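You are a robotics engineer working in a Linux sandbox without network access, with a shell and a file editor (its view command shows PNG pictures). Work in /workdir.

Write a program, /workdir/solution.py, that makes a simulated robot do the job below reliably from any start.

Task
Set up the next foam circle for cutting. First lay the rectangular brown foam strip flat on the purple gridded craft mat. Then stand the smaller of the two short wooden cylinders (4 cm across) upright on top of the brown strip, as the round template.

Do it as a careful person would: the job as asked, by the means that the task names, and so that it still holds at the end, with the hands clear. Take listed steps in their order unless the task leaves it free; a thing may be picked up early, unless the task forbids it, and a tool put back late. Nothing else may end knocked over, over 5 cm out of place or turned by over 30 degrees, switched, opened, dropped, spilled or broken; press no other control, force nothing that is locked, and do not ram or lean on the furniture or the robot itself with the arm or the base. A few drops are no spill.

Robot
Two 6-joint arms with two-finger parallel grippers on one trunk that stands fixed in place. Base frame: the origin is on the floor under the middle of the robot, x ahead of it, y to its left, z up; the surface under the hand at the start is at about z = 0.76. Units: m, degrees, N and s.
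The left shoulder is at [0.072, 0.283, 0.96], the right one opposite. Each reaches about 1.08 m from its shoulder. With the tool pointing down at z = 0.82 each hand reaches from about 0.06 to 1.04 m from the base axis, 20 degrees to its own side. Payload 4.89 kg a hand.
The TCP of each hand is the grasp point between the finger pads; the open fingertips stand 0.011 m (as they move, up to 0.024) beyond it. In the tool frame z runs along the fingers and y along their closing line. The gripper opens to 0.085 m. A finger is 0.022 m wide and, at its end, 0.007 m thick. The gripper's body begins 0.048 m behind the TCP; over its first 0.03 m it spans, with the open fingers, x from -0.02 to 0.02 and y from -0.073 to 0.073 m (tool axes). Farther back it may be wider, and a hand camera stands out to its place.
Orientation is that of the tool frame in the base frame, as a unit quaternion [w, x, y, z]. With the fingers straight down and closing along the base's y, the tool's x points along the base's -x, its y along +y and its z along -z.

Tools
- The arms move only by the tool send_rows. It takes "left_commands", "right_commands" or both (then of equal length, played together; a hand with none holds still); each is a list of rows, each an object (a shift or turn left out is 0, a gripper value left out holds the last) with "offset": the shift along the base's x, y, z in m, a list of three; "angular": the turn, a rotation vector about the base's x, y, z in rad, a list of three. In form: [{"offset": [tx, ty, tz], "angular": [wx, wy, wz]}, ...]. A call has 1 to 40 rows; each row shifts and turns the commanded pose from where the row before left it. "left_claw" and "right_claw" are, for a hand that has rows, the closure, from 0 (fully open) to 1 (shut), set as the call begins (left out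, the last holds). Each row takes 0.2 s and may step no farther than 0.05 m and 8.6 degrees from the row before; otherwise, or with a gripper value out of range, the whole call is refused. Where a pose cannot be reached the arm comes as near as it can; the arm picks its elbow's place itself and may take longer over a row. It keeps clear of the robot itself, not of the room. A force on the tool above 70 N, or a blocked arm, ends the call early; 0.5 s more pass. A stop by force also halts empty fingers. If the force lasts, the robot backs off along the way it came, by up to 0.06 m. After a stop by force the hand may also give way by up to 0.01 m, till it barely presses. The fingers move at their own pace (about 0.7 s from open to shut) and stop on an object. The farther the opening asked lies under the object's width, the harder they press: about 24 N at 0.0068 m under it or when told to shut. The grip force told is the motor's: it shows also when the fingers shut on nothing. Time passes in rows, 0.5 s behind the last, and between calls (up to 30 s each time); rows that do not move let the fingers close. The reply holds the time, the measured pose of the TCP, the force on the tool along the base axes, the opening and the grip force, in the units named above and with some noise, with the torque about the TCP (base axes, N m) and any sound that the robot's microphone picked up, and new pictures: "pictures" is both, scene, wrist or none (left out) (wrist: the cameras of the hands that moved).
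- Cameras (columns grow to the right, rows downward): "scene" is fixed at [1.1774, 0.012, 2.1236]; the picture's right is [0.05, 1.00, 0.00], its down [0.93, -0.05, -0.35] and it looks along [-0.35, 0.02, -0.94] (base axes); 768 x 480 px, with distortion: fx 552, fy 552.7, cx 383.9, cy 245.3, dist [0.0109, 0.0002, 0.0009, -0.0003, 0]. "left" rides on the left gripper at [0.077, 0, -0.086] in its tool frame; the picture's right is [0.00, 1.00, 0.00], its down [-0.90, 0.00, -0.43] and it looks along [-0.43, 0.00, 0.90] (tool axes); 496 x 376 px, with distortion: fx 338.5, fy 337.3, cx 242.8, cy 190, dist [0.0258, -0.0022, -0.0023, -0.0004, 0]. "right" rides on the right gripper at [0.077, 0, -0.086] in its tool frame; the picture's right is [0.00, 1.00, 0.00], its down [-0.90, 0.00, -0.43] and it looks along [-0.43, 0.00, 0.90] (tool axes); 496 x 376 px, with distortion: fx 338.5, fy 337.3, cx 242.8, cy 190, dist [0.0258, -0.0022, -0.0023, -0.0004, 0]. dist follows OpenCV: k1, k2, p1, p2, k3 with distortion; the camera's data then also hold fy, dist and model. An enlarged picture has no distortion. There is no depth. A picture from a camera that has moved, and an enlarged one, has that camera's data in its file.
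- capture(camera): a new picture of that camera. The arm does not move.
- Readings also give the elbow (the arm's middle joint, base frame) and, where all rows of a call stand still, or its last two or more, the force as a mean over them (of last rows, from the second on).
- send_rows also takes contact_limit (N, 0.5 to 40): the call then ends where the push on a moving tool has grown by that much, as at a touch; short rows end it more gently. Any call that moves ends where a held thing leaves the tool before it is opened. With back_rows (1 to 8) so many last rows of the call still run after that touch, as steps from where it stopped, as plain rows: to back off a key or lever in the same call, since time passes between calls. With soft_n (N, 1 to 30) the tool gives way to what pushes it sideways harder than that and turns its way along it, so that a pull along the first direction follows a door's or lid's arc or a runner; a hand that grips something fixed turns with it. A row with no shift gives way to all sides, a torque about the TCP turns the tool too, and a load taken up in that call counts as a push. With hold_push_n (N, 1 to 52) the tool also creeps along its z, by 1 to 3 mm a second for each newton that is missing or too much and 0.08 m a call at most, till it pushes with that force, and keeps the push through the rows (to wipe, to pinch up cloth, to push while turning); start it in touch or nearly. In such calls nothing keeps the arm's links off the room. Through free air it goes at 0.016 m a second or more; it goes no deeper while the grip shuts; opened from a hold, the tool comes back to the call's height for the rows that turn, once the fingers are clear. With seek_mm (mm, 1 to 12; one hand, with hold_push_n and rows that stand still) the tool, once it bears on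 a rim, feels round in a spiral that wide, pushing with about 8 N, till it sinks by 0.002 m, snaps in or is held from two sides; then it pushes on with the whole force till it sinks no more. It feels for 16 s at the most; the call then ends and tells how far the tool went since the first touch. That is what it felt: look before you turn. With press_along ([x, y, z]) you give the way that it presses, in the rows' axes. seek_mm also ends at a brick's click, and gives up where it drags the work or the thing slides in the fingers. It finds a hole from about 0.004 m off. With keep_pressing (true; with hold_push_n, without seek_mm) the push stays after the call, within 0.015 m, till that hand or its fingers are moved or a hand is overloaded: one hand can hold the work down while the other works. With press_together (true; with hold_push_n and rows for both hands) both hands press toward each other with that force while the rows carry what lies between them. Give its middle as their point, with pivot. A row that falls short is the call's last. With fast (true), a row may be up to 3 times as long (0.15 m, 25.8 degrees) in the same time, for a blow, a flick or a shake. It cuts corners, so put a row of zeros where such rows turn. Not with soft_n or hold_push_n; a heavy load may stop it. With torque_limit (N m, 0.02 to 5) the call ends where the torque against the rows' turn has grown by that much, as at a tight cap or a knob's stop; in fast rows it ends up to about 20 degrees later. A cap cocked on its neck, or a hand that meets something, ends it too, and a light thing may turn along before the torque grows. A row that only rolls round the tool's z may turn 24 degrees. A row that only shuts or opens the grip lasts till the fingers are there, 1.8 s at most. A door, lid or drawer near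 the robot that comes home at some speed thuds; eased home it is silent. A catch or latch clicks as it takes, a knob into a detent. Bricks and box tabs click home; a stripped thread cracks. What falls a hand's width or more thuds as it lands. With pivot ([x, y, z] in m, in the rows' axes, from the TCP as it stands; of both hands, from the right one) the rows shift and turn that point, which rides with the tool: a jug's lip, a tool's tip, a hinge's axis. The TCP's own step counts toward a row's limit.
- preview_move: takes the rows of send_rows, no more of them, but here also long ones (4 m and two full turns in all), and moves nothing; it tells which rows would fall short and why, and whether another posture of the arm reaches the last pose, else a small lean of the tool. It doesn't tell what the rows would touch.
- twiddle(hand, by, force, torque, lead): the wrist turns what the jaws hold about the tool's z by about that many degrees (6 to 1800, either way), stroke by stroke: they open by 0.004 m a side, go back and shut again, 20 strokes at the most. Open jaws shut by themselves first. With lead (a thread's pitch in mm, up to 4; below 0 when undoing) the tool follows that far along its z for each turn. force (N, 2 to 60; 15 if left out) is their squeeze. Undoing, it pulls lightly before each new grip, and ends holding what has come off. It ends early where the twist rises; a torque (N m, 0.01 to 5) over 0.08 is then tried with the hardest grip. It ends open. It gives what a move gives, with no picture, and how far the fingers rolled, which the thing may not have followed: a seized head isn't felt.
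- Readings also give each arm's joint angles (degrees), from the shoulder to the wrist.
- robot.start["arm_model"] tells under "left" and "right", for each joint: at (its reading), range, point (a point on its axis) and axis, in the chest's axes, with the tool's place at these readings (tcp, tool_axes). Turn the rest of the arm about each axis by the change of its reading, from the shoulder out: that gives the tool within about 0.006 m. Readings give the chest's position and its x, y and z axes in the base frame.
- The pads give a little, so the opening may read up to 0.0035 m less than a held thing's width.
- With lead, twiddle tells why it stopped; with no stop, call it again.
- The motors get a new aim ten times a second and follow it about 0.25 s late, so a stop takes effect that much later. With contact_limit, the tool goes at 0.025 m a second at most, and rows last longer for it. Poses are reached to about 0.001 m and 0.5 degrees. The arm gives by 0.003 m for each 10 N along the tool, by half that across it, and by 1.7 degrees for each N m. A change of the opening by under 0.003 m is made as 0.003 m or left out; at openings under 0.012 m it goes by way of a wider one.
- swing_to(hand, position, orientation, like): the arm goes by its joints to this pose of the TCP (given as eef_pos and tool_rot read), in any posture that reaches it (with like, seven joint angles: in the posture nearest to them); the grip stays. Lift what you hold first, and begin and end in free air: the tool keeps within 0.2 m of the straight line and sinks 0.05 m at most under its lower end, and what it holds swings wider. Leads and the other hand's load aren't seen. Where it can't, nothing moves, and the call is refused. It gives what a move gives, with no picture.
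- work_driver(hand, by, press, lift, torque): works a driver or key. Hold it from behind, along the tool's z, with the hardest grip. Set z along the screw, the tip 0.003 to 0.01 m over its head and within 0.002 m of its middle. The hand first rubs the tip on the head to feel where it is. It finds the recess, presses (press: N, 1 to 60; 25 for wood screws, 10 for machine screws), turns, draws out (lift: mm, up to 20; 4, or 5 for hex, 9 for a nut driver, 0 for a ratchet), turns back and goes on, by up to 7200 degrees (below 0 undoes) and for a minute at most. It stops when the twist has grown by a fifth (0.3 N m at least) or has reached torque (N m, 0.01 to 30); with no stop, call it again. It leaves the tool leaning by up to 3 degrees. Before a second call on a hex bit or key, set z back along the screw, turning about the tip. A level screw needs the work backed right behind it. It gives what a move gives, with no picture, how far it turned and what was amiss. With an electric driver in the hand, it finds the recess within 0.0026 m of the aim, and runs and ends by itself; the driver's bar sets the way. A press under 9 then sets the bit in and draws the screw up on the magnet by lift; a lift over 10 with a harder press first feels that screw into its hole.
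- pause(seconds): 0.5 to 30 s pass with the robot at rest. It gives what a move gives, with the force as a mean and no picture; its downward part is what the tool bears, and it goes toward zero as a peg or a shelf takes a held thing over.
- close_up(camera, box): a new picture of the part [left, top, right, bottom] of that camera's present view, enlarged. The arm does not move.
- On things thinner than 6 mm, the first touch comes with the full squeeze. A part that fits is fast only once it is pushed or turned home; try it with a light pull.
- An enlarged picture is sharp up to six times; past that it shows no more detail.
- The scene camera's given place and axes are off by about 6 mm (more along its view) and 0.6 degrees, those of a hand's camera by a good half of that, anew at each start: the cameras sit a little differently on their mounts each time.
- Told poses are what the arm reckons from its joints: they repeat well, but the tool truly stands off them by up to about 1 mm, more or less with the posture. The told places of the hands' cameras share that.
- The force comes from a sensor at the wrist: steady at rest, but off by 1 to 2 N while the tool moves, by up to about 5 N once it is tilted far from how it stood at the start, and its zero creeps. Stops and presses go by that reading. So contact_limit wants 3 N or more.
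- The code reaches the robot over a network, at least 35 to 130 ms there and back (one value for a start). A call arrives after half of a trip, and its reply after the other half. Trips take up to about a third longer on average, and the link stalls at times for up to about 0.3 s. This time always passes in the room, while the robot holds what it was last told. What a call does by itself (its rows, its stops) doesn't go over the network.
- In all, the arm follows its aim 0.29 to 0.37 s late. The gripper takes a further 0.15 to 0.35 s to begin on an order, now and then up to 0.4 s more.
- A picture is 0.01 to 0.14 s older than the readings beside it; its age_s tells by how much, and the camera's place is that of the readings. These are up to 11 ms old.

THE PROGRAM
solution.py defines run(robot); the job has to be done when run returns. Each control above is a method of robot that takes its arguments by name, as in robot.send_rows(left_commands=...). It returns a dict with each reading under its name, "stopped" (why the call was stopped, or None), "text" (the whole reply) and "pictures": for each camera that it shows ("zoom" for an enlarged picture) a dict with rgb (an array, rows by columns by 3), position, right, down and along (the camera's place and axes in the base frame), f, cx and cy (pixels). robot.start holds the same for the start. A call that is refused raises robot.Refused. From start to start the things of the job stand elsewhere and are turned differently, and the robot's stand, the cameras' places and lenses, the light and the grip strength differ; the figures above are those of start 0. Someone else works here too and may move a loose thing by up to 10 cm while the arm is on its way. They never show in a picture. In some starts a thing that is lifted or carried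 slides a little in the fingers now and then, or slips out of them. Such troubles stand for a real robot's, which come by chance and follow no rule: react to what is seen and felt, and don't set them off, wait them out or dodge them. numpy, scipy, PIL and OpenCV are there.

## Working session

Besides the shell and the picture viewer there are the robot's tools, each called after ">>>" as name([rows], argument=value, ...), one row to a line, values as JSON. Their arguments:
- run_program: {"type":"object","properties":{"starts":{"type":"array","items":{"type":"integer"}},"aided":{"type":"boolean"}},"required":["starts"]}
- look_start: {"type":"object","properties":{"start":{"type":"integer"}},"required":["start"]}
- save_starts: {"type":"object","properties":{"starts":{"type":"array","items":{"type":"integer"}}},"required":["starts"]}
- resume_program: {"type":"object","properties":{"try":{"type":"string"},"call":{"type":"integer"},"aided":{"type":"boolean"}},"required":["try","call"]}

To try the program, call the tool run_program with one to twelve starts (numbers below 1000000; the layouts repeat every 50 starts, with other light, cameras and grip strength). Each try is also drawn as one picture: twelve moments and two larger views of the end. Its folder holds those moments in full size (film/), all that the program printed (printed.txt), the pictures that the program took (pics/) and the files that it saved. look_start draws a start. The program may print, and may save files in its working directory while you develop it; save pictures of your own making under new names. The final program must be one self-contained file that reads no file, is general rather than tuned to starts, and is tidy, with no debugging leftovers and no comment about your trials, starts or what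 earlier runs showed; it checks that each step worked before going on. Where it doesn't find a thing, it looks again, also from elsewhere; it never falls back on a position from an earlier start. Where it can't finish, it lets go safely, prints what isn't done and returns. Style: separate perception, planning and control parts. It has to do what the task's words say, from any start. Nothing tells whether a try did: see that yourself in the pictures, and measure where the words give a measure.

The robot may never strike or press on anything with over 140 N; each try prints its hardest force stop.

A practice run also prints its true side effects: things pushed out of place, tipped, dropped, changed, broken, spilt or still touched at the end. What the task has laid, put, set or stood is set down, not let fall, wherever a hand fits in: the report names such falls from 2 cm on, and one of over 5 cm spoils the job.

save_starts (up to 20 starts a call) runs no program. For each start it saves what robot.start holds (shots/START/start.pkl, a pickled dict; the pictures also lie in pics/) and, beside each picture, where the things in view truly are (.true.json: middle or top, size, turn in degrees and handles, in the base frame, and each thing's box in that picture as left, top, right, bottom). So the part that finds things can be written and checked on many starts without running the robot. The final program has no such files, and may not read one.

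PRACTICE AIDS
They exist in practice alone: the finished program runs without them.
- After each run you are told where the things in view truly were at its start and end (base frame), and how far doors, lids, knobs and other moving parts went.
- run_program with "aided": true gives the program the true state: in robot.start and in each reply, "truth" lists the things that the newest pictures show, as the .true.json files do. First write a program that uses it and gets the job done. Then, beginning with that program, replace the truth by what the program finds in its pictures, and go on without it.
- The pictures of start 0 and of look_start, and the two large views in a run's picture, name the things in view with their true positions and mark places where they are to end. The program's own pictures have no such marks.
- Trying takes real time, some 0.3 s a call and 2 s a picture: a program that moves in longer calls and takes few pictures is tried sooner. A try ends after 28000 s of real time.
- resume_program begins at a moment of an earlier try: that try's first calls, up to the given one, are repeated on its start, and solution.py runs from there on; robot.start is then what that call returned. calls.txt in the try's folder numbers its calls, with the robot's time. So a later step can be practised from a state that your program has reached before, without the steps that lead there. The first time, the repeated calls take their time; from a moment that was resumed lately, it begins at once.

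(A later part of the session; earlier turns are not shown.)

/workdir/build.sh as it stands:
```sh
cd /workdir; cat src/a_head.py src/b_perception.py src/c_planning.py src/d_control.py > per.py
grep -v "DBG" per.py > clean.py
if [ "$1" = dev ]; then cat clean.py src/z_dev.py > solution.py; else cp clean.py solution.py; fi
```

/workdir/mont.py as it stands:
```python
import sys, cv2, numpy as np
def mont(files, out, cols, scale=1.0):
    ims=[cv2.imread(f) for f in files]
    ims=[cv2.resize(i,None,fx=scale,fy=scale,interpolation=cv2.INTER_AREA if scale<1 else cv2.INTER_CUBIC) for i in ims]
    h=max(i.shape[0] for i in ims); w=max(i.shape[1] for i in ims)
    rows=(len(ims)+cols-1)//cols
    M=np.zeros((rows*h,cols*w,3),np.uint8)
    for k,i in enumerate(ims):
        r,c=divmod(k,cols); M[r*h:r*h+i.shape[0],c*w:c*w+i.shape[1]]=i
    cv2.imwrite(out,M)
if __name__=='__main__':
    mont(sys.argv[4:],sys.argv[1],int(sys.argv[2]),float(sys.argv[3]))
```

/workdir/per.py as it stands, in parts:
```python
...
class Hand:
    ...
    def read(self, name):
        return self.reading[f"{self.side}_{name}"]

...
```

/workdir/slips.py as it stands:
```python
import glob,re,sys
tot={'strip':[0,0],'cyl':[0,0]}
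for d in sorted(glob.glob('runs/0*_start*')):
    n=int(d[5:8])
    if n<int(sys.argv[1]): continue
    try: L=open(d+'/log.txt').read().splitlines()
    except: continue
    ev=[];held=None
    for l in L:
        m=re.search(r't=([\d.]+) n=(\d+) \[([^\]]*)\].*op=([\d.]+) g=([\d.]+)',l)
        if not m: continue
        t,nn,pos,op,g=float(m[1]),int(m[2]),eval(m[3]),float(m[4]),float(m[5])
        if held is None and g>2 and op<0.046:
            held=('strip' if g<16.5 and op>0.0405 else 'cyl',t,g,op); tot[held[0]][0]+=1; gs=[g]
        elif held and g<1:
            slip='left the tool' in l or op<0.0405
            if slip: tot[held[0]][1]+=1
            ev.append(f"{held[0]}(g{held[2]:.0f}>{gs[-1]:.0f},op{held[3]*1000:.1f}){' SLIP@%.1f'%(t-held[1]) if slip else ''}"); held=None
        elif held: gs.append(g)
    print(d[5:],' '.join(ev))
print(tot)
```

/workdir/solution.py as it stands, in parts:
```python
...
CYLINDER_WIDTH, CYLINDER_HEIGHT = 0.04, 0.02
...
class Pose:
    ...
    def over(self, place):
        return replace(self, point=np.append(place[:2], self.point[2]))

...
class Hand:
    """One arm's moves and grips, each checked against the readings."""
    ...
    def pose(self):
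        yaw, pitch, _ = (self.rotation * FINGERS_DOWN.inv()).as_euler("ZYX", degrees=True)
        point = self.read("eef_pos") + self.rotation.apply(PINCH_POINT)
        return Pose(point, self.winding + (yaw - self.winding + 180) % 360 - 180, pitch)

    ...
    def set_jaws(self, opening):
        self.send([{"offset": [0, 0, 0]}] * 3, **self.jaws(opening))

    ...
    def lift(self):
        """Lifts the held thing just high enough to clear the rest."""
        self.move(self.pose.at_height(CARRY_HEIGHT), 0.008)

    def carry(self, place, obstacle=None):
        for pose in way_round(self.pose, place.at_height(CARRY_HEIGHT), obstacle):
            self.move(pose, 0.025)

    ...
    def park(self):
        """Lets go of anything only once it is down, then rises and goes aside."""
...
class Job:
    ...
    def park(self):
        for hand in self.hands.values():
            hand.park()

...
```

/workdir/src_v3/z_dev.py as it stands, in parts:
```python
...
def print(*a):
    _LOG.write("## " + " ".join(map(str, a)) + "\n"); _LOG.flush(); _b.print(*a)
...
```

>>> run_program(starts=[32,26,36,156,432,212], aided=true)

```text
start 32: the program ran to its end; ended at 84 s after 57 calls; force stops 0; side effects: none; picture: runs/019_start32/film.png
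truly, at the start (base frame, m): foam strip middle [0.543, 0.062, 0.761], turned -162.0 degrees; gridded craft mat middle [0.983, -0.042, 0.765], turned -89.0 degrees; small wooden cake tier middle [0.422, 0.135, 0.77], turned 174.0 degrees; green foam scrap middle [0.76, 0.197, 0.765], turned -90.0 degrees; pink foam scrap middle [0.783, 0.18, 0.765], turned -90.0 degrees; foam strip middle [0.729, -0.385, 0.761], turned -91.0 degrees; pencil middle [0.864, 0.346, 0.763], turned -1.0 degrees; right mouse button middle [0.876, 0.232, 0.776], turned to -0.0 degrees (shut 0.0, open 1.0); scroll wheel middle [0.873, 0.22, 0.777], turned to 0.0 degrees (shut 0.0, open 360.0); foam strip middle [0.725, -0.44, 0.761], turned -87.0 degrees; left mouse button middle [0.879, 0.208, 0.776], turned to -0.0 degrees (shut 0.0, open 1.0); floss bobbin middle [0.921, 0.373, 0.763], turned -30.0 degrees; index card middle [0.715, 0.66, 0.761], turned -86.0 degrees; computer mouse middle [0.904, 0.223, 0.776], turned -83.0 degrees; foam disc middle [0.837, -0.37, 0.765], turned -90.0 degrees; doll plate middle [0.837, -0.37, 0.765], turned -90.0 degrees
truly, at the end (base frame, m): foam strip middle [0.925, 0.015, 0.767], turned 100.0 degrees; gridded craft mat middle [0.983, -0.042, 0.765], turned -89.0 degrees; small wooden cake tier middle [0.925, 0.014, 0.778], turned 126.0 degrees; punch ram middle [0.74, -0.615, 0.816], slid to 0.0 (shut 0.0, open 0.022); punch lever middle [0.767, -0.615, 0.847], turned to -0.0 degrees (shut 0.0, open 20.0); punch catch drawer middle [0.721, -0.615, 0.769], slid to 0.0 (shut 0.0, open 0.062); index card middle [0.715, 0.66, 0.761], turned -86.0 degrees; circle punch middle [0.755, -0.615, 0.8], turned -90.0 degrees; foam strip middle [0.725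, -0.44, 0.761], turned -87.0 degrees; glue dish middle [0.72, -0.745, 0.771], turned -90.0 degrees; rubber stamp middle [0.73, 0.8, 0.799], turned -80.0 degrees; foam strip middle [0.729, -0.385, 0.761], turned -91.0 degrees
truly, parts that move: right mouse button turns from 0 (shut) to 1 (open) degrees: -0 at the start, -0 to -0 on the way, -0 at the end; scroll wheel turns from 0 (shut) to 360 (open) degrees: 0 at the start, 0 to 0 on the way, 0 at the end; left mouse button turns from 0 (shut) to 1 (open) degrees: -0 at the start, -0 to -0 on the way, -0 at the end; punch ram slides from 0 (shut) to 22 (open) mm: 0 at the start, 0 to 0 on the way, 0 at the end; punch lever turns from 0 (shut) to 20 (open) degrees: -0 at the start, -0 to -0 on the way, -0 at the end; punch catch drawer slides from 0 (shut) to 62 (open) mm: 0 at the start, 0 to 0 on the way, 0 at the end
Done: the cylinder stands on the strip, on the mat.

start 26: the program ran to its end; ended at 159 s after 101 calls; force stops 0; side effects: cake top tipped; picture: runs/019_start26/film.png
truly, at the start (base frame, m): foam strip middle [0.444, 0.065, 0.761], turned -40.0 degrees; gridded craft mat middle [0.983, -0.042, 0.765], turned -89.0 degrees; small wooden cake tier middle [0.634, 0.241, 0.77], turned 162.0 degrees; green foam scrap middle [0.76, 0.197, 0.765], turned -90.0 degrees; pink foam scrap middle [0.783, 0.18, 0.765], turned -90.0 degrees; pencil middle [0.864, 0.346, 0.763], turned -1.0 degrees; right mouse button middle [0.876, 0.232, 0.776], turned to -0.0 degrees (shut 0.0, open 1.0); scroll wheel middle [0.873, 0.22, 0.777], turned to 0.0 degrees (shut 0.0, open 360.0); left mouse button middle [0.879, 0.208, 0.776], turned to -0.0 degrees (shut 0.0, open 1.0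); index card middle [0.715, 0.66, 0.761], turned -86.0 degrees; foam strip middle [0.729, -0.385, 0.761], turned -91.0 degrees; floss bobbin middle [0.921, 0.373, 0.763], turned -30.0 degrees; computer mouse middle [0.904, 0.223, 0.776], turned -83.0 degrees
truly, at the end (base frame, m): foam strip middle [0.904, -0.001, 0.767], turned -82.0 degrees; gridded craft mat middle [0.984, -0.042, 0.765], turned -89.0 degrees; small wooden cake tier middle [0.904, -0.001, 0.778], turned -33.0 degrees; punch ram middle [0.74, -0.615, 0.816], slid to 0.0 (shut 0.0, open 0.022); punch lever middle [0.767, -0.615, 0.847], turned to -0.0 degrees (shut 0.0, open 20.0); punch catch drawer middle [0.721, -0.615, 0.769], slid to 0.0 (shut 0.0, open 0.062); index card middle [0.715, 0.66, 0.761], turned -86.0 degrees; circle punch middle [0.755, -0.615, 0.8], turned -90.0 degrees; foam strip middle [0.725, -0.44, 0.761], turned -87.0 degrees; glue dish middle [0.72, -0.745, 0.771], turned -90.0 degrees; foam strip middle [0.729, -0.385, 0.761], turned -91.0 degrees
truly, parts that move: right mouse button turns from 0 (shut) to 1 (open) degrees: -0 at the start, -0 to -0 on the way, -0 at the end; scroll wheel turns from 0 (shut) to 360 (open) degrees: 0 at the start, 0 to 0 on the way, 0 at the end; left mouse button turns from 0 (shut) to 1 (open) degrees: -0 at the start, -0 to -0 on the way, -0 at the end; punch ram slides from 0 (shut) to 22 (open) mm: 0 at the start, 0 to 0 on the way, 0 at the end; punch lever turns from 0 (shut) to 20 (open) degrees: -0 at the start, -0 to -0 on the way, -0 at the end; punch catch drawer slides from 0 (shut) to 62 (open) mm: 0 at the start, 0 to 0 on the way, 0 at the end
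Setback: the thing slipped out of the fingers.
Setback: the thing slipped out of the fingers.
Setback: the thing slipped out of the fingers.
Done: the cylinder stands on the strip, on the mat.

start 36: the program ran to its end; ended at 106 s after 71 calls; force stops 0; side effects: none; picture: runs/019_start36/film.png
truly, at the start (base frame, m): foam strip middle [0.445, -0.163, 0.761], turned 120.0 degrees; gridded craft mat middle [0.984, 0.008, 0.765], turned -89.0 degrees; small wooden cake tier middle [0.548, 0.018, 0.77], turned 66.0 degrees; foam strip middle [0.725, -0.39, 0.761], turned -87.0 degrees; foam strip middle [0.729, -0.335, 0.761], turned -91.0 degrees; punch lever middle [0.767, -0.565, 0.847], turned to -0.0 degrees (shut 0.0, open 20.0); punch ram middle [0.74, -0.565, 0.816], slid to 0.0 (shut 0.0, open 0.022); foam cookie middle [0.815, -0.395, 0.761], turned -90.0 degrees; foam disc middle [0.837, -0.32, 0.765], turned -90.0 degrees; doll plate middle [0.837, -0.32, 0.765], turned -90.0 degrees; foam cookie middle [0.84, -0.43, 0.761], turned -90.0 degrees; circle punch middle [0.755, -0.565, 0.8], turned -90.0 degrees; large wooden cake tier middle [0.835, -0.485, 0.77], turned -90.0 degrees; punch catch drawer middle [0.721, -0.565, 0.769], slid to 0.0 (shut 0.0, open 0.062); green foam scrap middle [0.76, 0.247, 0.765], turned -90.0 degrees; foam disc middle [0.925, -0.32, 0.765], turned -90.0 degrees
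truly, at the end (base frame, m): foam strip middle [0.908, -0.051, 0.767], turned -100.0 degrees; gridded craft mat middle [0.983, 0.007, 0.765], turned -89.0 degrees; small wooden cake tier middle [0.907, -0.051, 0.778], turned 60.0 degrees; punch ram middle [0.74, -0.565, 0.816], slid to 0.0 (shut 0.0, open 0.022); punch lever middle [0.767, -0.565, 0.847], turned to -0.0 degrees (shut 0.0, open 20.0); punch catch drawer middle [0.721, -0.565, 0.769], slid to 0.0 (shut 0.0, open 0.062); glue dish middle [0.72, -0.695, 0.771], turned -90.0 degrees; circle punch middle [0.755, -0.565, 0.8], turned -90.0 degrees; index card middle [0.715, 0.71, 0.761], turned -86.0 degrees; foam strip middle [0.725, -0.39, 0.761], turned -87.0 degrees
truly, parts that move: punch lever turns from 0 (shut) to 20 (open) degrees: -0 at the start, -0 to -0 on the way, -0 at the end; punch ram slides from 0 (shut) to 22 (open) mm: 0 at the start, 0 to 0 on the way, 0 at the end; punch catch drawer slides from 0 (shut) to 62 (open) mm: 0 at the start, 0 to 0 on the way, 0 at the end; left mouse button turns from 0 (shut) to 1 (open) degrees: -0 at the start, -0 to -0 on the way, -0 at the end; scroll wheel turns from 0 (shut) to 360 (open) degrees: 0 at the start, 0 to 0 on the way, 0 at the end; right mouse button turns from 0 (shut) to 1 (open) degrees: -0 at the start, -0 to -0 on the way, -0 at the end
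Setback: the thing slipped out of the fingers.
Done: the cylinder stands on the strip, on the mat.

start 156: the program ran to its end; ended at 131 s after 80 calls; force stops 0; side effects: none; picture: runs/019_start156/film.png
truly, at the start (base frame, m): foam strip middle [0.561, -0.004, 0.761], turned 179.0 degrees; gridded craft mat middle [0.983, -0.042, 0.765], turned -89.0 degrees; small wooden cake tier middle [0.646, 0.224, 0.77], turned -100.0 degrees; foam strip middle [0.729, -0.385, 0.761], turned -91.0 degrees; green foam scrap middle [0.76, 0.197, 0.765], turned -90.0 degrees; pink foam scrap middle [0.783, 0.18, 0.765], turned -90.0 degrees; foam strip middle [0.725, -0.44, 0.761], turned -87.0 degrees; foam disc middle [0.837, -0.37, 0.765], turned -90.0 degrees; pencil middle [0.864, 0.346, 0.763], turned -1.0 degrees; doll plate middle [0.837, -0.37, 0.765], turned -90.0 degrees; scroll wheel middle [0.873, 0.22, 0.777], turned to 0.0 degrees (shut 0.0, open 360.0); right mouse button middle [0.876, 0.232, 0.776], turned to -0.0 degrees (shut 0.0, open 1.0); left mouse button middle [0.879, 0.208, 0.776], turned to -0.0 degrees (shut 0.0, open 1.0); foam cookie middle [0.815, -0.445, 0.761], turned -90.0 degrees; computer mouse middle [0.904, 0.223, 0.776], turned -83.0 degrees; floss bobbin middle [0.921, 0.373, 0.763], turned -30.0 degrees
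truly, at the end (base frame, m): foam strip middle [0.931, -0.059, 0.767], turned 91.0 degrees; gridded craft mat middle [0.983, -0.041, 0.765], turned -89.0 degrees; small wooden cake tier middle [0.93, -0.06, 0.778], turned -131.0 degrees; punch ram middle [0.74, -0.615, 0.816], slid to 0.0 (shut 0.0, open 0.022); punch lever middle [0.767, -0.615, 0.847], turned to -0.0 degrees (shut 0.0, open 20.0); punch catch drawer middle [0.721, -0.615, 0.769], slid to 0.0 (shut 0.0, open 0.062); index card middle [0.715, 0.66, 0.761], turned -86.0 degrees; circle punch middle [0.755, -0.615, 0.8], turned -90.0 degrees; foam strip middle [0.725, -0.44, 0.761], turned -87.0 degrees; glue dish middle [0.72, -0.745, 0.771], turned -90.0 degrees; rubber stamp middle [0.73, 0.8, 0.799], turned -80.0 degrees; foam strip middle [0.729, -0.385, 0.761], turned -91.0 degrees
truly, parts that move: scroll wheel turns from 0 (shut) to 360 (open) degrees: 0 at the start, 0 to 0 on the way, 0 at the end; right mouse button turns from 0 (shut) to 1 (open) degrees: -0 at the start, -0 to -0 on the way, -0 at the end; left mouse button turns from 0 (shut) to 1 (open) degrees: -0 at the start, -0 to -0 on the way, -0 at the end; punch lever turns from 0 (shut) to 20 (open) degrees: -0 at the start, -0 to -0 on the way, -0 at the end; punch ram slides from 0 (shut) to 22 (open) mm: 0 at the start, 0 to 0 on the way, 0 at the end; punch catch drawer slides from 0 (shut) to 62 (open) mm: 0 at the start, 0 to 0 on the way, 0 at the end
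Setback: the thing slipped out of the fingers.
Setback: the thing slipped out of the fingers.
Done: the cylinder stands on the strip, on the mat.

start 432: the program ran to its end; ended at 108 s after 64 calls; force stops 0; side effects: none; picture: runs/019_start432/film.png
truly, at the start (base frame, m): foam strip middle [0.543, 0.062, 0.761], turned -162.0 degrees; gridded craft mat middle [0.983, -0.042, 0.765], turned -89.0 degrees; small wooden cake tier middle [0.422, 0.135, 0.77], turned 174.0 degrees; foam strip middle [0.729, -0.385, 0.761], turned -91.0 degrees; foam strip middle [0.725, -0.44, 0.761], turned -87.0 degrees; green foam scrap middle [0.76, 0.197, 0.765], turned -90.0 degrees; foam disc middle [0.837, -0.37, 0.765], turned -90.0 degrees; doll plate middle [0.837, -0.37, 0.765], turned -90.0 degrees; pink foam scrap middle [0.783, 0.18, 0.765], turned -90.0 degrees; foam cookie middle [0.815, -0.445, 0.761], turned -90.0 degrees; pencil middle [0.864, 0.346, 0.763], turned -1.0 degrees; scroll wheel middle [0.873, 0.22, 0.777], turned to 0.0 degrees (shut 0.0, open 360.0); right mouse button middle [0.876, 0.232, 0.776], turned to -0.0 degrees (shut 0.0, open 1.0); foam cookie middle [0.84, -0.48, 0.761], turned -90.0 degrees; left mouse button middle [0.879, 0.208, 0.776], turned to -0.0 degrees (shut 0.0, open 1.0); foam disc middle [0.925, -0.37, 0.765], turned -90.0 degrees
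truly, at the end (base frame, m): foam strip middle [0.93, -0.088, 0.767], turned 90.0 degrees; gridded craft mat middle [0.984, -0.042, 0.765], turned -89.0 degrees; small wooden cake tier middle [0.93, -0.089, 0.778], turned 169.0 degrees; punch ram middle [0.74, -0.615, 0.816], slid to 0.0 (shut 0.0, open 0.022); punch lever middle [0.767, -0.615, 0.847], turned to -0.0 degrees (shut 0.0, open 20.0); punch catch drawer middle [0.721, -0.615, 0.769], slid to 0.0 (shut 0.0, open 0.062); index card middle [0.715, 0.66, 0.761], turned -86.0 degrees; circle punch middle [0.755, -0.615, 0.8], turned -90.0 degrees; foam strip middle [0.725, -0.44, 0.761], turned -87.0 degrees; glue dish middle [0.72, -0.745, 0.771], turned -90.0 degrees; rubber stamp middle [0.73, 0.8, 0.799], turned -80.0 degrees; foam strip middle [0.729, -0.385, 0.761], turned -91.0 degrees
truly, parts that move: scroll wheel turns from 0 (shut) to 360 (open) degrees: 0 at the start, 0 to 0 on the way, 0 at the end; right mouse button turns from 0 (shut) to 1 (open) degrees: -0 at the start, -0 to -0 on the way, -0 at the end; left mouse button turns from 0 (shut) to 1 (open) degrees: -0 at the start, -0 to -0 on the way, -0 at the end; punch ram slides from 0 (shut) to 22 (open) mm: 0 at the start, 0 to 0 on the way, 0 at the end; punch lever turns from 0 (shut) to 20 (open) degrees: -0 at the start, -0 to -0 on the way, -0 at the end; punch catch drawer slides from 0 (shut) to 62 (open) mm: 0 at the start, 0 to 0 on the way, 0 at the end
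Setback: the thing slipped out of the fingers.
Done: the cylinder stands on the strip, on the mat.

start 212: the program ran to its end; ended at 130 s after 81 calls; force stops 0; side effects: none; picture: runs/019_start212/film.png
truly, at the start (base frame, m): foam strip middle [0.465, -0.218, 0.761], turned -58.0 degrees; gridded craft mat middle [0.983, -0.042, 0.765], turned -89.0 degrees; small wooden cake tier middle [0.572, 0.019, 0.77], turned 157.0 degrees; foam strip middle [0.729, -0.385, 0.761], turned -91.0 degrees; green foam scrap middle [0.76, 0.197, 0.765], turned -90.0 degrees; foam strip middle [0.725, -0.44, 0.761], turned -87.0 degrees; pink foam scrap middle [0.783, 0.18, 0.765], turned -90.0 degrees; foam disc middle [0.837, -0.37, 0.765], turned -90.0 degrees; foam cookie middle [0.815, -0.445, 0.761], turned -90.0 degrees; doll plate middle [0.837, -0.37, 0.765], turned -90.0 degrees; punch lever middle [0.767, -0.615, 0.847], turned to -0.0 degrees (shut 0.0, open 20.0); punch ram middle [0.74, -0.615, 0.816], slid to 0.0 (shut 0.0, open 0.022); scroll wheel middle [0.873, 0.22, 0.777], turned to 0.0 degrees (shut 0.0, open 360.0); foam cookie middle [0.84, -0.48, 0.761], turned -90.0 degrees; right mouse button middle [0.876, 0.232, 0.776], turned to -0.0 degrees (shut 0.0, open 1.0); left mouse button middle [0.879, 0.208, 0.776], turned to -0.0 degrees (shut 0.0, open 1.0)
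truly, at the end (base frame, m): foam strip middle [0.966, 0.045, 0.767], turned 90.0 degrees; gridded craft mat middle [0.984, -0.042, 0.765], turned -89.0 degrees; small wooden cake tier middle [0.966, 0.044, 0.778], turned 162.0 degrees; punch ram middle [0.74, -0.615, 0.816], slid to 0.0 (shut 0.0, open 0.022); punch lever middle [0.767, -0.615, 0.847], turned to -0.0 degrees (shut 0.0, open 20.0); punch catch drawer middle [0.721, -0.615, 0.769], slid to 0.0 (shut 0.0, open 0.062); circle punch middle [0.755, -0.615, 0.8], turned -90.0 degrees; foam strip middle [0.725, -0.44, 0.761], turned -87.0 degrees; glue dish middle [0.72, -0.745, 0.771], turned -90.0 degrees; foam strip middle [0.729, -0.385, 0.761], turned -91.0 degrees
truly, parts that move: punch lever turns from 0 (shut) to 20 (open) degrees: -0 at the start, -0 to -0 on the way, -0 at the end; punch ram slides from 0 (shut) to 22 (open) mm: 0 at the start, 0 to 0 on the way, 0 at the end; scroll wheel turns from 0 (shut) to 360 (open) degrees: 0 at the start, 0 to 0 on the way, 0 at the end; right mouse button turns from 0 (shut) to 1 (open) degrees: -0 at the start, -0 to -0 on the way, -0 at the end; left mouse button turns from 0 (shut) to 1 (open) degrees: -0 at the start, -0 to -0 on the way, -0 at the end; punch catch drawer slides from 0 (shut) to 62 (open) mm: 0 at the start, 0 to 0 on the way, 0 at the end
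Setback: the thing slipped out of the fingers.
Setback: the thing slipped out of the fingers.
Done: the cylinder stands on the strip, on the mat.
```

```bash
cd /workdir; python slips.py 19; sed -n 52,110p runs/019_start26/log.txt | cut -c1-210
```

```text
019_start156 strip(g13>14,op42.0) SLIP@3.4 strip(g14>13,op42.0) SLIP@4.6 strip(g14>13,op42.0) cyl(g18>18,op39.1)
019_start212 cyl(g18>18,op42.0) SLIP@3.3 cyl(g18>18,op42.0) SLIP@6.0 cyl(g18>18,op42.0) cyl(g18>17,op38.8)
019_start26 cyl(g25>26,op42.2) SLIP@3.8 cyl(g21>21,op41.4) SLIP@3.8 cyl(g25>26,op42.2) cyl(g25>25,op38.9) SLIP@1.5 cyl(g25>24,op39.6)
019_start32 strip(g16>15,op42.0) cyl(g17>17,op38.7)
019_start36 cyl(g19>19,op42.0) SLIP@6.4 cyl(g19>19,op42.0) cyl(g18>18,op39.3)
019_start432 cyl(g30>29,op41.9) SLIP@5.8 cyl(g27>27,op41.9) cyl(g26>26,op39.2)
{'strip': [4, 2], 'cyl': [17, 7]}
50 send left t=87.4 n=4 [0.9055, -0.0004, 0.8713] F[-0.3, 0.6, -3.0] op=0.0603 g=0.0 J[23, 62, 0, 47, 137, 107, -151] 
51 capt left t=None [('foam ', [0.904, 0.0, 0.767], -82.0, 0), ('small', [0.634, 0.241, 0.77], 162.0, 0)]
52 send left t=88.7 n=2 [0.9051, -0.0003, 0.9235] F[0.3, 0.6, -2.9] op=0.0603 g=0.0 J[22, 59, 0, 45, 132, 106, -151] 
53 send left t=94.1 n=24 [0.4891, 0.5804, 1.0627] F[-0.8, -0.8, -0.7] op=0.0603 g=0.1 J[-38, -6, 0, 108, 102, 90, -38] 
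54 capt scene t=None [('foam ', [0.904, 0.0, 0.767], -82.0, 0), ('small', [0.634, 0.241, 0.77], 162.0, 0)]
55 capt scene t=None [('foam ', [0.904, 0.0, 0.767], -82.0, 0), ('small', [0.634, 0.241, 0.77], 162.0, 0)]
56 prev left t=None every row is in reach
57 send left t=100.5 n=21 [0.6369, 0.2382, 0.9249] F[-0.6, 0.2, -2.7] op=0.0603 g=0.1 J[13, 19, 0, 115, 159, 111, -142] 
58 capt left t=None [('foam ', [0.904, 0.0, 0.767], -82.0, 0), ('small', [0.634, 0.241, 0.77], 162.0, 0)]
59 prev left t=None every row is in reach
60 send left t=102.0 n=3 [0.6323, 0.2397, 0.819] F[-0.7, 0.8, -2.5] op=0.0603 g=0.1 J[13, 31, 0, 119, 175, 111, -142] 
61 capt left t=None [('foam ', [0.904, 0.0, 0.767], -82.0, 0), ('small', [0.672, 0.208, 0.77], 163.0, 0)]
62 prev left t=None every row is in reach
63 send left t=103.5 n=2 [0.6622, 0.2137, 0.8192] F[-1.2, 0.5, -2.7] op=0.0603 g=0.0 J[15, 34, 0, 112, 170, 112, -139] 
64 capt left t=None [('foam ', [0.904, 0.0, 0.767], -82.0, 0), ('small', [0.676, 0.204, 0.77], 163.0, 0)]
65 prev left t=None every row is in reach
66 send left t=104.7 n=1 [0.6752, 0.2039, 0.8192] F[-0.5, 0.0, -2.7] op=0.0603 g=0.0 J[16, 35, 0, 110, 169, 112, -139] 
67 capt left t=None [('foam ', [0.904, 0.0, 0.767], -82.0, 0), ('small', [0.676, 0.204, 0.77], 163.0, 0)]
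68 send left t=105.9 n=1 [0.6744, 0.203, 0.8146] F[0.0, 0.6, -2.4] op=0.0603 g=0.1 J[16, 36, 0, 110, 169, 112, -139] 
69 send left t=109.5 n=17 [0.6748, 0.2027, 0.7821] F[-1.3, -0.2, -1.2] op=0.0603 g=0.1 J[16, 40, 0, 110, 173, 112, -139] stopped in row 15 (left hand): the force on the tool changed by as muc
70 send left t=110.4 n=1 [0.6749, 0.2029, 0.7903] F[-1.0, -0.6, -3.0] op=0.0603 g=0.0 J[16, 39, 0, 110, 172, 112, -139] 
71 send left t=112.8 n=3 [0.6748, 0.2029, 0.7903] F[-0.8, -0.7, -2.9] op=0.0389 g=24.7 J[16, 39, 0, 110, 172, 112, -139] 
72 send left t=114.3 n=4 [0.6747, 0.203, 0.8192] F[-0.5, -0.7, -3.2] op=0.0389 g=0.0 J[16, 35, 0, 110, 169, 112, -139] 
## Setback: the thing slipped out of the fingers.
73 send left t=115.9 n=3 [0.6747, 0.203, 0.8193] F[-0.4, -1.0, -2.7] op=0.0603 g=0.1 J[16, 35, 0, 110, 169, 112, -139] 
74 send left t=117.4 n=4 [0.6755, 0.2027, 0.9246] F[-0.5, -0.9, -2.7] op=0.0603 g=0.0 J[16, 24, 0, 107, 155, 112, -139] 
75 send left t=122.2 n=21 [0.4891, 0.5799, 1.0623] F[-0.5, -0.4, -0.4] op=0.0603 g=0.0 J[-37, -6, 0, 108, 102, 90, -38] 
76 capt scene t=None [('foam ', [0.904, 0.0, 0.767], -82.0, 0), ('small', [0.618, 0.21, 0.77], -7.0, 180)]
77 prev left t=None every row is in reach
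78 send left t=128.6 n=21 [0.6191, 0.2092, 0.9248] F[-0.6, -0.4, -2.2] op=0.0603 g=0.0 J[17, 18, 0, 115, 157, 113, -138] 
79 capt left t=None [('foam ', [0.904, 0.0, 0.767], -82.0, 0), ('small', [0.618, 0.21, 0.77], -7.0, 180)]
80 prev left t=None every row is in reach
81 send left t=130.2 n=3 [0.6171, 0.2093, 0.8188] F[0.1, 0.5, -2.5] op=0.0603 g=0.0 J[17, 31, 0, 119, 174, 113, -138] 
82 capt left t=None [('foam ', [0.904, 0.0, 0.767], -82.0, 0), ('small', [0.618, 0.21, 0.77], -7.0, 180)]
83 send left t=131.4 n=1 [0.6165, 0.2097, 0.8152] F[-0.8, 0.7, -2.4] op=0.0603 g=0.0 J[17, 31, 0, 119, 174, 113, -138] 
84 send left t=135.2 n=18 [0.6163, 0.2097, 0.7819] F[-1.0, 0.4, -1.6] op=0.0603 g=0.0 J[17, 36, 0, 119, 179, 113, -138] stopped in row 16 (left hand): the force on the tool changed by as muc
85 send left t=136.0 n=1 [0.6162, 0.2095, 0.7904] F[-1.2, -0.3, -2.9] op=0.0603 g=0.1 J[17, 35, 0, 120, 178, 113, -138] 
86 send left t=138.3 n=3 [0.6161, 0.2095, 0.7905] F[-1.1, -0.4, -2.9] op=0.0396 g=25.3 J[17, 35, 0, 120, 178, 113, -138] 
87 send left t=139.8 n=4 [0.6161, 0.2097, 0.819] F[0.4, -0.7, -2.6] op=0.0396 g=25.2 J[17, 31, 0, 119, 174, 113, -138] 
88 send left t=143.0 n=13 [0.8367, -0.0102, 0.8192] F[-0.3, 0.1, -2.6] op=0.0396 g=25.1 J[25, 58, 0, 65, 150, 107, -151] 
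89 capt left t=None [('foam ', [0.904, 0.0, 0.767], -82.0, 0), ('small', [0.839, -0.01, 0.799], -28.0, 180)]
90 send left t=144.9 n=4 [0.8999, -0.0013, 0.8189] F[-1.0, 0.0, -3.4] op=0.0396 g=24.6 J[22, 65, 0, 50, 143, 106, -153] 
91 capt left t=None [('foam ', [0.904, 0.0, 0.767], -82.0, 0), ('small', [0.901, -0.001, 0.799], -32.0, 179)]
92 send left t=146.0 n=1 [0.9031, -0.0009, 0.8082] F[-0.5, -0.1, -2.5] op=0.0396 g=25.1 J[22, 66, 0, 50, 144, 106, -153] 
93 capt left t=None [('foam ', [0.904, 0.0, 0.767], -82.0, 0), ('small', [0.904, 0.0, 0.788], -32.0, 179)]
94 send left t=147.2 n=1 [0.9027, -0.0009, 0.8065] F[-0.5, -0.3, -0.7] op=0.0396 g=24.7 J[22, 66, 0, 50, 144, 106, -153] 
95 send left t=149.1 n=11 [0.9032, -0.0009, 0.7981] F[-0.1, 0.2, -1.8] op=0.0396 g=24.2 J[22, 66, 0, 50, 144, 106, -153] stopped in row 7 (left hand): the force on the tool changed by as much
96 send left t=150.7 n=3 [0.9032, -0.0008, 0.7982] F[-0.3, 0.0, -2.7] op=0.0599 g=0.0 J[22, 66, 0, 50, 144, 105, -153] 
97 send left t=152.2 n=4 [0.9033, -0.0008, 0.8583] F[-0.4, 0.2, -2.7] op=0.0599 g=0.0 J[22, 62, 0, 48, 138, 106, -153] 
98 capt left t=None [('foam ', [0.904, -0.001, 0.767], -82.0, 0), ('small', [0.904, -0.001, 0.778], -33.0, 180)]
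99 send left t=153.7 n=3 [0.9032, -0.0006, 0.9235] F[0.6, 0.3, -3.2] op=0.0599 g=0.0 J[22, 58, 0, 46, 133, 106, -153] 
100 send left t=159.2 n=24 [0.4892, 0.5797, 1.0629] F[-1.1, 0.0, -0.8] op=0.0599 g=0.1 J[-38, -6, 0, 108, 102, 90, -37] 
101 capt scene t=None [('foam ', [0.904, -0.001, 0.767], -82.0, 0), ('small', [0.904, -0.001, 0.778], -33.0, 180)]
## Done: the cylinder stands on the strip, on the mat.
```

View /workdir/runs/019_start26/film.png

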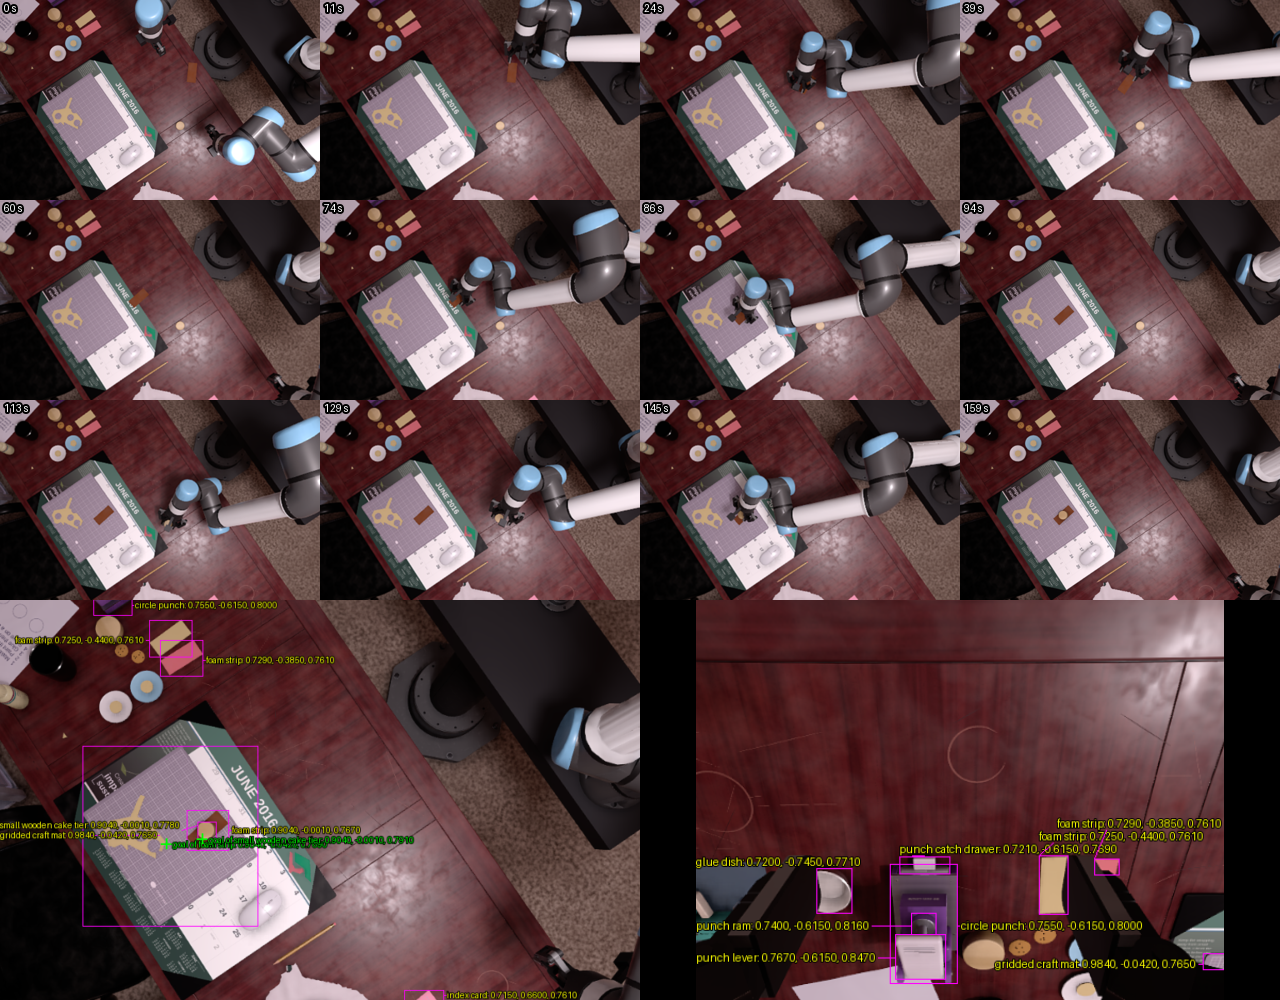

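```bash
cd /workdir; for d in 009_start6 017_start38 018_start730; do echo "== $d"; python - <<EOF
import re
L=open('runs/$d/log.txt').read().splitlines()
for i,l in enumerate(L):
    if l.startswith('## Setback: the thing slipped'):
        g=[x for x in L[:i] if 'op=0.03' in x and ' g=0.' not in x and float(re.search(r'op=([\d.]+)',x)[1])<0.04]
        if g and L.index(g[-1])>i-4:
            for x in L[i-6:i+9]: print('  ',x[:190])
EOF
done; P=runs/019_start26/pics; ls $P | grep png | tail -14
```

```text
== 009_start6
== 017_start38
   31 send left t=50.2 n=1 [0.5804, 0.2883, 0.8142] F[-0.7, 0.7, 0.6] op=0.0596 g=0.0 J[13, 28, 0, 123, 164, 120, -116] 
   32 send left t=53.8 n=17 [0.5809, 0.2884, 0.7817] F[-0.6, 0.5, 1.2] op=0.0596 g=0.2 J[13, 32, 0, 123, 169, 120, -116] stopped in row 15 (left hand): the force on the tool changed by as muc
   33 send left t=54.7 n=1 [0.5807, 0.2881, 0.7897] F[-0.4, 0.8, 0.4] op=0.0596 g=0.0 J[13, 31, 0, 123, 167, 119, -116] 
   34 send left t=57.1 n=3 [0.5807, 0.2882, 0.7897] F[-0.7, 1.0, 0.2] op=0.0392 g=16.8 J[12, 31, 0, 123, 167, 119, -116] 
   35 send left t=58.6 n=4 [0.5808, 0.2885, 0.8198] F[-0.1, 0.3, -0.6] op=0.0392 g=17.3 J[12, 27, 0, 123, 163, 119, -116] 
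   36 send left t=60.7 n=17 [0.6859, 0.1883, 0.8195] F[-0.3, 0.6, 0.5] op=0.032 g=0.1 J[18, 37, 0, 104, 160, 116, -128] stopped in row 7 (left hand): the held thing left the tool; the comman
   ## Setback: the thing slipped out of the fingers.
   37 send left t=62.6 n=3 [0.6858, 0.1884, 0.8195] F[0.2, 0.7, 0.3] op=0.06 g=0.1 J[18, 37, 0, 104, 160, 116, -128] 
   38 send left t=64.1 n=4 [0.686, 0.1881, 0.9247] F[-0.2, 0.8, 0.2] op=0.06 g=0.0 J[18, 27, 0, 101, 147, 116, -128] 
   39 send left t=68.8 n=20 [0.4891, 0.5796, 1.0615] F[-0.8, 0.8, -0.2] op=0.06 g=0.1 J[-37, -6, 0, 108, 102, 90, -37] 
   40 capt scene t=None
   41 prev left t=None every row is in reach
   42 send left t=75.3 n=21 [0.6573, 0.2208, 0.9249] F[-0.2, 0.6, 0.9] op=0.06 g=0.1 J[14, 22, 0, 111, 157, 112, -140] 
   43 capt left t=None
   44 prev left t=None every row is in reach
== 018_start730
   46 send right t=74.3 n=1 [0.6099, -0.0964, 0.8146] F[1.4, -0.6, -0.5] op=0.0609 g=0.1 J[28, 35, 0, 109, 162, 117, -126] 
   47 send right t=77.9 n=17 [0.6099, -0.096, 0.7822] F[1.3, -0.7, 0.3] op=0.0609 g=0.2 J[28, 39, 0, 109, 166, 117, -126] stopped in row 15 (right hand): the force on the tool changed by as mu
   48 send right t=78.8 n=1 [0.6097, -0.0964, 0.7906] F[1.7, -1.9, -0.4] op=0.0609 g=0.0 J[28, 38, 0, 109, 165, 117, -126] 
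   49 send right t=81.3 n=3 [0.6097, -0.0964, 0.7906] F[1.5, -1.9, -0.7] op=0.0389 g=21.4 J[28, 38, 0, 109, 165, 117, -126] 
   50 send right t=82.8 n=4 [0.6099, -0.0964, 0.8193] F[1.5, -1.3, -0.4] op=0.0389 g=21.6 J[28, 35, 0, 109, 162, 117, -126] 
   51 send right t=84.3 n=12 [0.712, -0.0527, 0.8197] F[1.2, -0.6, -0.2] op=0.0281 g=0.0 J[27, 44, 0, 91, 157, 114, -136] stopped in row 5 (right hand): the held thing left the tool; the comma
   ## Setback: the thing slipped out of the fingers.
   52 send right t=85.8 n=3 [0.712, -0.0525, 0.8197] F[1.3, -0.7, -0.8] op=0.0603 g=0.0 J[27, 44, 0, 91, 158, 114, -136] 
   53 send right t=87.3 n=4 [0.7117, -0.0528, 0.9248] F[1.3, -0.7, -0.7] op=0.0603 g=0.1 J[26, 35, 0, 89, 146, 113, -136] 
   54 send right t=92.6 n=22 [0.4895, -0.5804, 1.0618] F[-0.3, -0.3, 0.3] op=0.0603 g=0.1 J[-38, -6, 0, 108, 102, 90, -38] 
   55 capt scene t=None [('foam ', [0.938, 0.0, 0.767], -100.0, 0), ('small', [0.676, -0.056, 0.77], 9.0, 0)]
   56 prev right t=None every row is in reach
   57 send right t=99.2 n=21 [0.6716, -0.0559, 0.9246] F[1.3, -1.2, -0.2] op=0.0603 g=0.1 J[29, 32, 0, 92, 142, 117, -126] 
   58 capt right t=None [('foam ', [0.938, 0.0, 0.767], -100.0, 0), ('small', [0.676, -0.056, 0.77], 9.0, 0)]
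   59 prev right t=None every row is in reach
068_scene.png
069_scene.png
073_left.png
076_left.png
079_left.png
082_left.png
094_scene.png
097_left.png
101_left.png
109_left.png
112_left.png
114_left.png
119_left.png
123_scene.png
```

```bash
cd /workdir; P=runs/019_start26/pics; python mont.py m1.png 2 1.2 $P/082_left.png $P/101_left.png
```

```text
(no output)
```

View /workdir/m1.png

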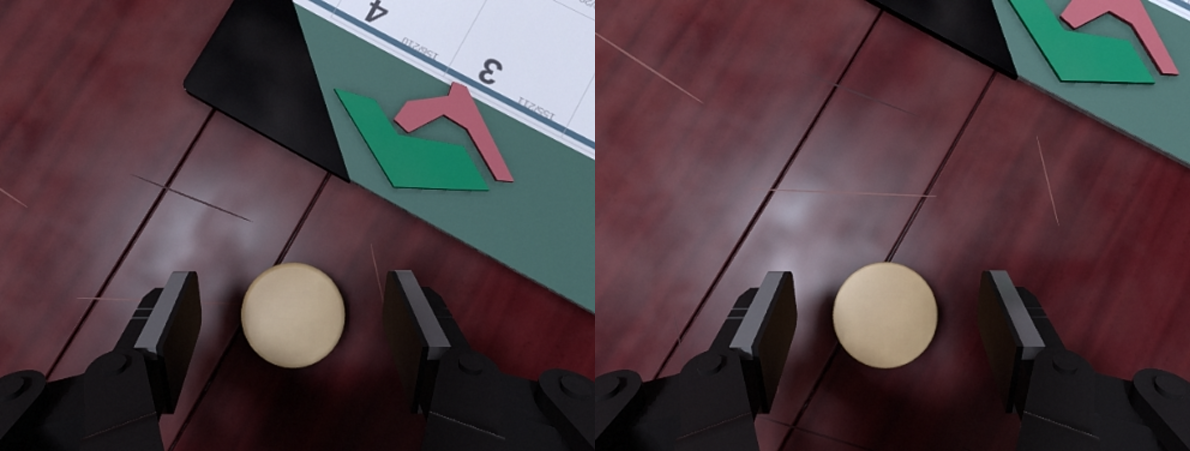

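```bash
cd /workdir; sed -n 80,92p runs/019_start26/calls.txt | cut -c1-200; cat > exp_grip.py <<'EOF'

def _run(robot):
    hand = Hand(robot, "left")
    hand.squeezed_to = CYLINDER_WIDTH - SQ
    hand.set_jaws(hand.squeezed_to)
    print("grip", hand.read("grip_force"), hand.read("opening"))
    try:
        hand.lift()
        hand.carry(hand.pose.over(np.array([0.8367, -0.0102])))
        print("no slip")
    except Setback as e:
        print(e, hand.pose.point)
    hand.park()
    robot.capture(camera="scene")
EOF
sh build.sh dev; (cat exp_grip.py; echo "SQ = 0.004") >> solution.py
```

```text
80 128.9 s preview_move
81 130.2 s send_rows
82 130.3 s capture
83 131.4 s send_rows
84 135.2 s send_rows
85 136.0 s send_rows
86 138.3 s send_rows
87 139.8 s send_rows
88 143.0 s send_rows
89 143.1 s capture
90 144.9 s send_rows
91 144.9 s capture
92 146.0 s send_rows
```

>>> resume_program(try="019_start26", call=70, aided=true)

```text
start 26: the program ran to its end; ended at 122 s after 6 calls; force stops 0; side effects: none; picture: runs/020_start26/film.png
truly, at the start (base frame, m): foam strip middle [0.444, 0.065, 0.761], turned -40.0 degrees; gridded craft mat middle [0.983, -0.042, 0.765], turned -89.0 degrees; small wooden cake tier middle [0.634, 0.241, 0.77], turned 162.0 degrees; green foam scrap middle [0.76, 0.197, 0.765], turned -90.0 degrees; pink foam scrap middle [0.783, 0.18, 0.765], turned -90.0 degrees; pencil middle [0.864, 0.346, 0.763], turned -1.0 degrees; right mouse button middle [0.876, 0.232, 0.776], turned to -0.0 degrees (shut 0.0, open 1.0); scroll wheel middle [0.873, 0.22, 0.777], turned to 0.0 degrees (shut 0.0, open 360.0); left mouse button middle [0.879, 0.208, 0.776], turned to -0.0 degrees (shut 0.0, open 1.0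); index card middle [0.715, 0.66, 0.761], turned -86.0 degrees; foam strip middle [0.729, -0.385, 0.761], turned -91.0 degrees; floss bobbin middle [0.921, 0.373, 0.763], turned -30.0 degrees; computer mouse middle [0.904, 0.223, 0.776], turned -83.0 degrees
truly, at the end (base frame, m): foam strip middle [0.904, 0.0, 0.767], turned -82.0 degrees; gridded craft mat middle [0.983, -0.042, 0.765], turned -89.0 degrees; small wooden cake tier middle [0.682, 0.198, 0.77], turned 167.0 degrees; punch ram middle [0.74, -0.615, 0.816], slid to 0.0 (shut 0.0, open 0.022); punch lever middle [0.767, -0.615, 0.847], turned to -0.0 degrees (shut 0.0, open 20.0); punch catch drawer middle [0.721, -0.615, 0.769], slid to 0.0 (shut 0.0, open 0.062); index card middle [0.715, 0.66, 0.761], turned -86.0 degrees; circle punch middle [0.755, -0.615, 0.8], turned -90.0 degrees; foam strip middle [0.725, -0.44, 0.761], turned -87.0 degrees; glue dish middle [0.72, -0.745, 0.771], turned -90.0 degrees; foam strip middle [0.729, -0.385, 0.761], turned -91.0 degrees
truly, parts that move: right mouse button turns from 0 (shut) to 1 (open) degrees: -0 at the start, -0 to -0 on the way, -0 at the end; scroll wheel turns from 0 (shut) to 360 (open) degrees: 0 at the start, 0 to 0 on the way, 0 at the end; left mouse button turns from 0 (shut) to 1 (open) degrees: -0 at the start, -0 to -0 on the way, -0 at the end; punch ram slides from 0 (shut) to 22 (open) mm: 0 at the start, 0 to 0 on the way, 0 at the end; punch lever turns from 0 (shut) to 20 (open) degrees: -0 at the start, -0 to -0 on the way, -0 at the end; punch catch drawer slides from 0 (shut) to 62 (open) mm: 0 at the start, 0 to 0 on the way, 0 at the end
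grip 16.6 0.0389
the thing slipped out of the fingers [0.67766893 0.2046618  0.79522063]
```

```bash
cd /workdir; sed -i 's/^SQ = .*/SQ = 0.0068/' solution.py
```

```text
(no output)
```

>>> resume_program(try="019_start26", call=70, aided=true)

```text
start 26: the program ran to its end; ended at 128 s after 8 calls; force stops 0; side effects: none; picture: runs/021_start26/film.png
truly, at the start (base frame, m): foam strip middle [0.444, 0.065, 0.761], turned -40.0 degrees; gridded craft mat middle [0.983, -0.042, 0.765], turned -89.0 degrees; small wooden cake tier middle [0.634, 0.241, 0.77], turned 162.0 degrees; green foam scrap middle [0.76, 0.197, 0.765], turned -90.0 degrees; pink foam scrap middle [0.783, 0.18, 0.765], turned -90.0 degrees; pencil middle [0.864, 0.346, 0.763], turned -1.0 degrees; right mouse button middle [0.876, 0.232, 0.776], turned to -0.0 degrees (shut 0.0, open 1.0); scroll wheel middle [0.873, 0.22, 0.777], turned to 0.0 degrees (shut 0.0, open 360.0); left mouse button middle [0.879, 0.208, 0.776], turned to -0.0 degrees (shut 0.0, open 1.0); index card middle [0.715, 0.66, 0.761], turned -86.0 degrees; foam strip middle [0.729, -0.385, 0.761], turned -91.0 degrees; floss bobbin middle [0.921, 0.373, 0.763], turned -30.0 degrees; computer mouse middle [0.904, 0.223, 0.776], turned -83.0 degrees
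truly, at the end (base frame, m): foam strip middle [0.904, 0.0, 0.767], turned -82.0 degrees; gridded craft mat middle [0.984, -0.042, 0.765], turned -89.0 degrees; small wooden cake tier middle [0.835, -0.011, 0.776], turned 164.0 degrees; punch ram middle [0.74, -0.615, 0.816], slid to 0.0 (shut 0.0, open 0.022); punch lever middle [0.767, -0.615, 0.847], turned to -0.0 degrees (shut 0.0, open 20.0); punch catch drawer middle [0.721, -0.615, 0.769], slid to 0.0 (shut 0.0, open 0.062); index card middle [0.715, 0.66, 0.761], turned -86.0 degrees; circle punch middle [0.755, -0.615, 0.8], turned -90.0 degrees; foam strip middle [0.725, -0.44, 0.761], turned -87.0 degrees; glue dish middle [0.72, -0.745, 0.771], turned -90.0 degrees; foam strip middle [0.729, -0.385, 0.761], turned -91.0 degrees
truly, parts that move: right mouse button turns from 0 (shut) to 1 (open) degrees: -0 at the start, -0 to -0 on the way, -0 at the end; scroll wheel turns from 0 (shut) to 360 (open) degrees: 0 at the start, 0 to 0 on the way, 0 at the end; left mouse button turns from 0 (shut) to 1 (open) degrees: -0 at the start, -0 to -0 on the way, -0 at the end; punch ram slides from 0 (shut) to 22 (open) mm: 0 at the start, 0 to 0 on the way, 0 at the end; punch lever turns from 0 (shut) to 20 (open) degrees: -0 at the start, -0 to -0 on the way, -0 at the end; punch catch drawer slides from 0 (shut) to 62 (open) mm: 0 at the start, 0 to 0 on the way, 0 at the end
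grip 21.2 0.0389
no slip
```

```bash
cd /workdir; sed -i 's/^SQ = .*/SQ = 0.0055/' solution.py
```

```text
(no output)
```

>>> resume_program(try="019_start26", call=70, aided=true)

```text
start 26: the program ran to its end; ended at 128 s after 8 calls; force stops 0; side effects: none; picture: runs/022_start26/film.png
truly, at the start (base frame, m): foam strip middle [0.444, 0.065, 0.761], turned -40.0 degrees; gridded craft mat middle [0.983, -0.042, 0.765], turned -89.0 degrees; small wooden cake tier middle [0.634, 0.241, 0.77], turned 162.0 degrees; green foam scrap middle [0.76, 0.197, 0.765], turned -90.0 degrees; pink foam scrap middle [0.783, 0.18, 0.765], turned -90.0 degrees; pencil middle [0.864, 0.346, 0.763], turned -1.0 degrees; right mouse button middle [0.876, 0.232, 0.776], turned to -0.0 degrees (shut 0.0, open 1.0); scroll wheel middle [0.873, 0.22, 0.777], turned to 0.0 degrees (shut 0.0, open 360.0); left mouse button middle [0.879, 0.208, 0.776], turned to -0.0 degrees (shut 0.0, open 1.0); index card middle [0.715, 0.66, 0.761], turned -86.0 degrees; foam strip middle [0.729, -0.385, 0.761], turned -91.0 degrees; floss bobbin middle [0.921, 0.373, 0.763], turned -30.0 degrees; computer mouse middle [0.904, 0.223, 0.776], turned -83.0 degrees
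truly, at the end (base frame, m): foam strip middle [0.904, 0.0, 0.767], turned -82.0 degrees; gridded craft mat middle [0.984, -0.042, 0.765], turned -89.0 degrees; small wooden cake tier middle [0.835, -0.011, 0.776], turned 164.0 degrees; punch ram middle [0.74, -0.615, 0.816], slid to 0.0 (shut 0.0, open 0.022); punch lever middle [0.767, -0.615, 0.847], turned to -0.0 degrees (shut 0.0, open 20.0); punch catch drawer middle [0.721, -0.615, 0.769], slid to 0.0 (shut 0.0, open 0.062); index card middle [0.715, 0.66, 0.761], turned -86.0 degrees; circle punch middle [0.755, -0.615, 0.8], turned -90.0 degrees; foam strip middle [0.725, -0.44, 0.761], turned -87.0 degrees; glue dish middle [0.72, -0.745, 0.771], turned -90.0 degrees; foam strip middle [0.729, -0.385, 0.761], turned -91.0 degrees
truly, parts that move: right mouse button turns from 0 (shut) to 1 (open) degrees: -0 at the start, -0 to -0 on the way, -0 at the end; scroll wheel turns from 0 (shut) to 360 (open) degrees: 0 at the start, 0 to 0 on the way, 0 at the end; left mouse button turns from 0 (shut) to 1 (open) degrees: -0 at the start, -0 to -0 on the way, -0 at the end; punch ram slides from 0 (shut) to 22 (open) mm: 0 at the start, 0 to 0 on the way, 0 at the end; punch lever turns from 0 (shut) to 20 (open) degrees: -0 at the start, -0 to -0 on the way, -0 at the end; punch catch drawer slides from 0 (shut) to 62 (open) mm: 0 at the start, 0 to 0 on the way, 0 at the end
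grip 16.9 0.0389
no slip
```

```bash
cd /workdir; sed -i 's/^SQ = .*/SQ = 0.0034/' solution.py
```

```text
(no output)
```

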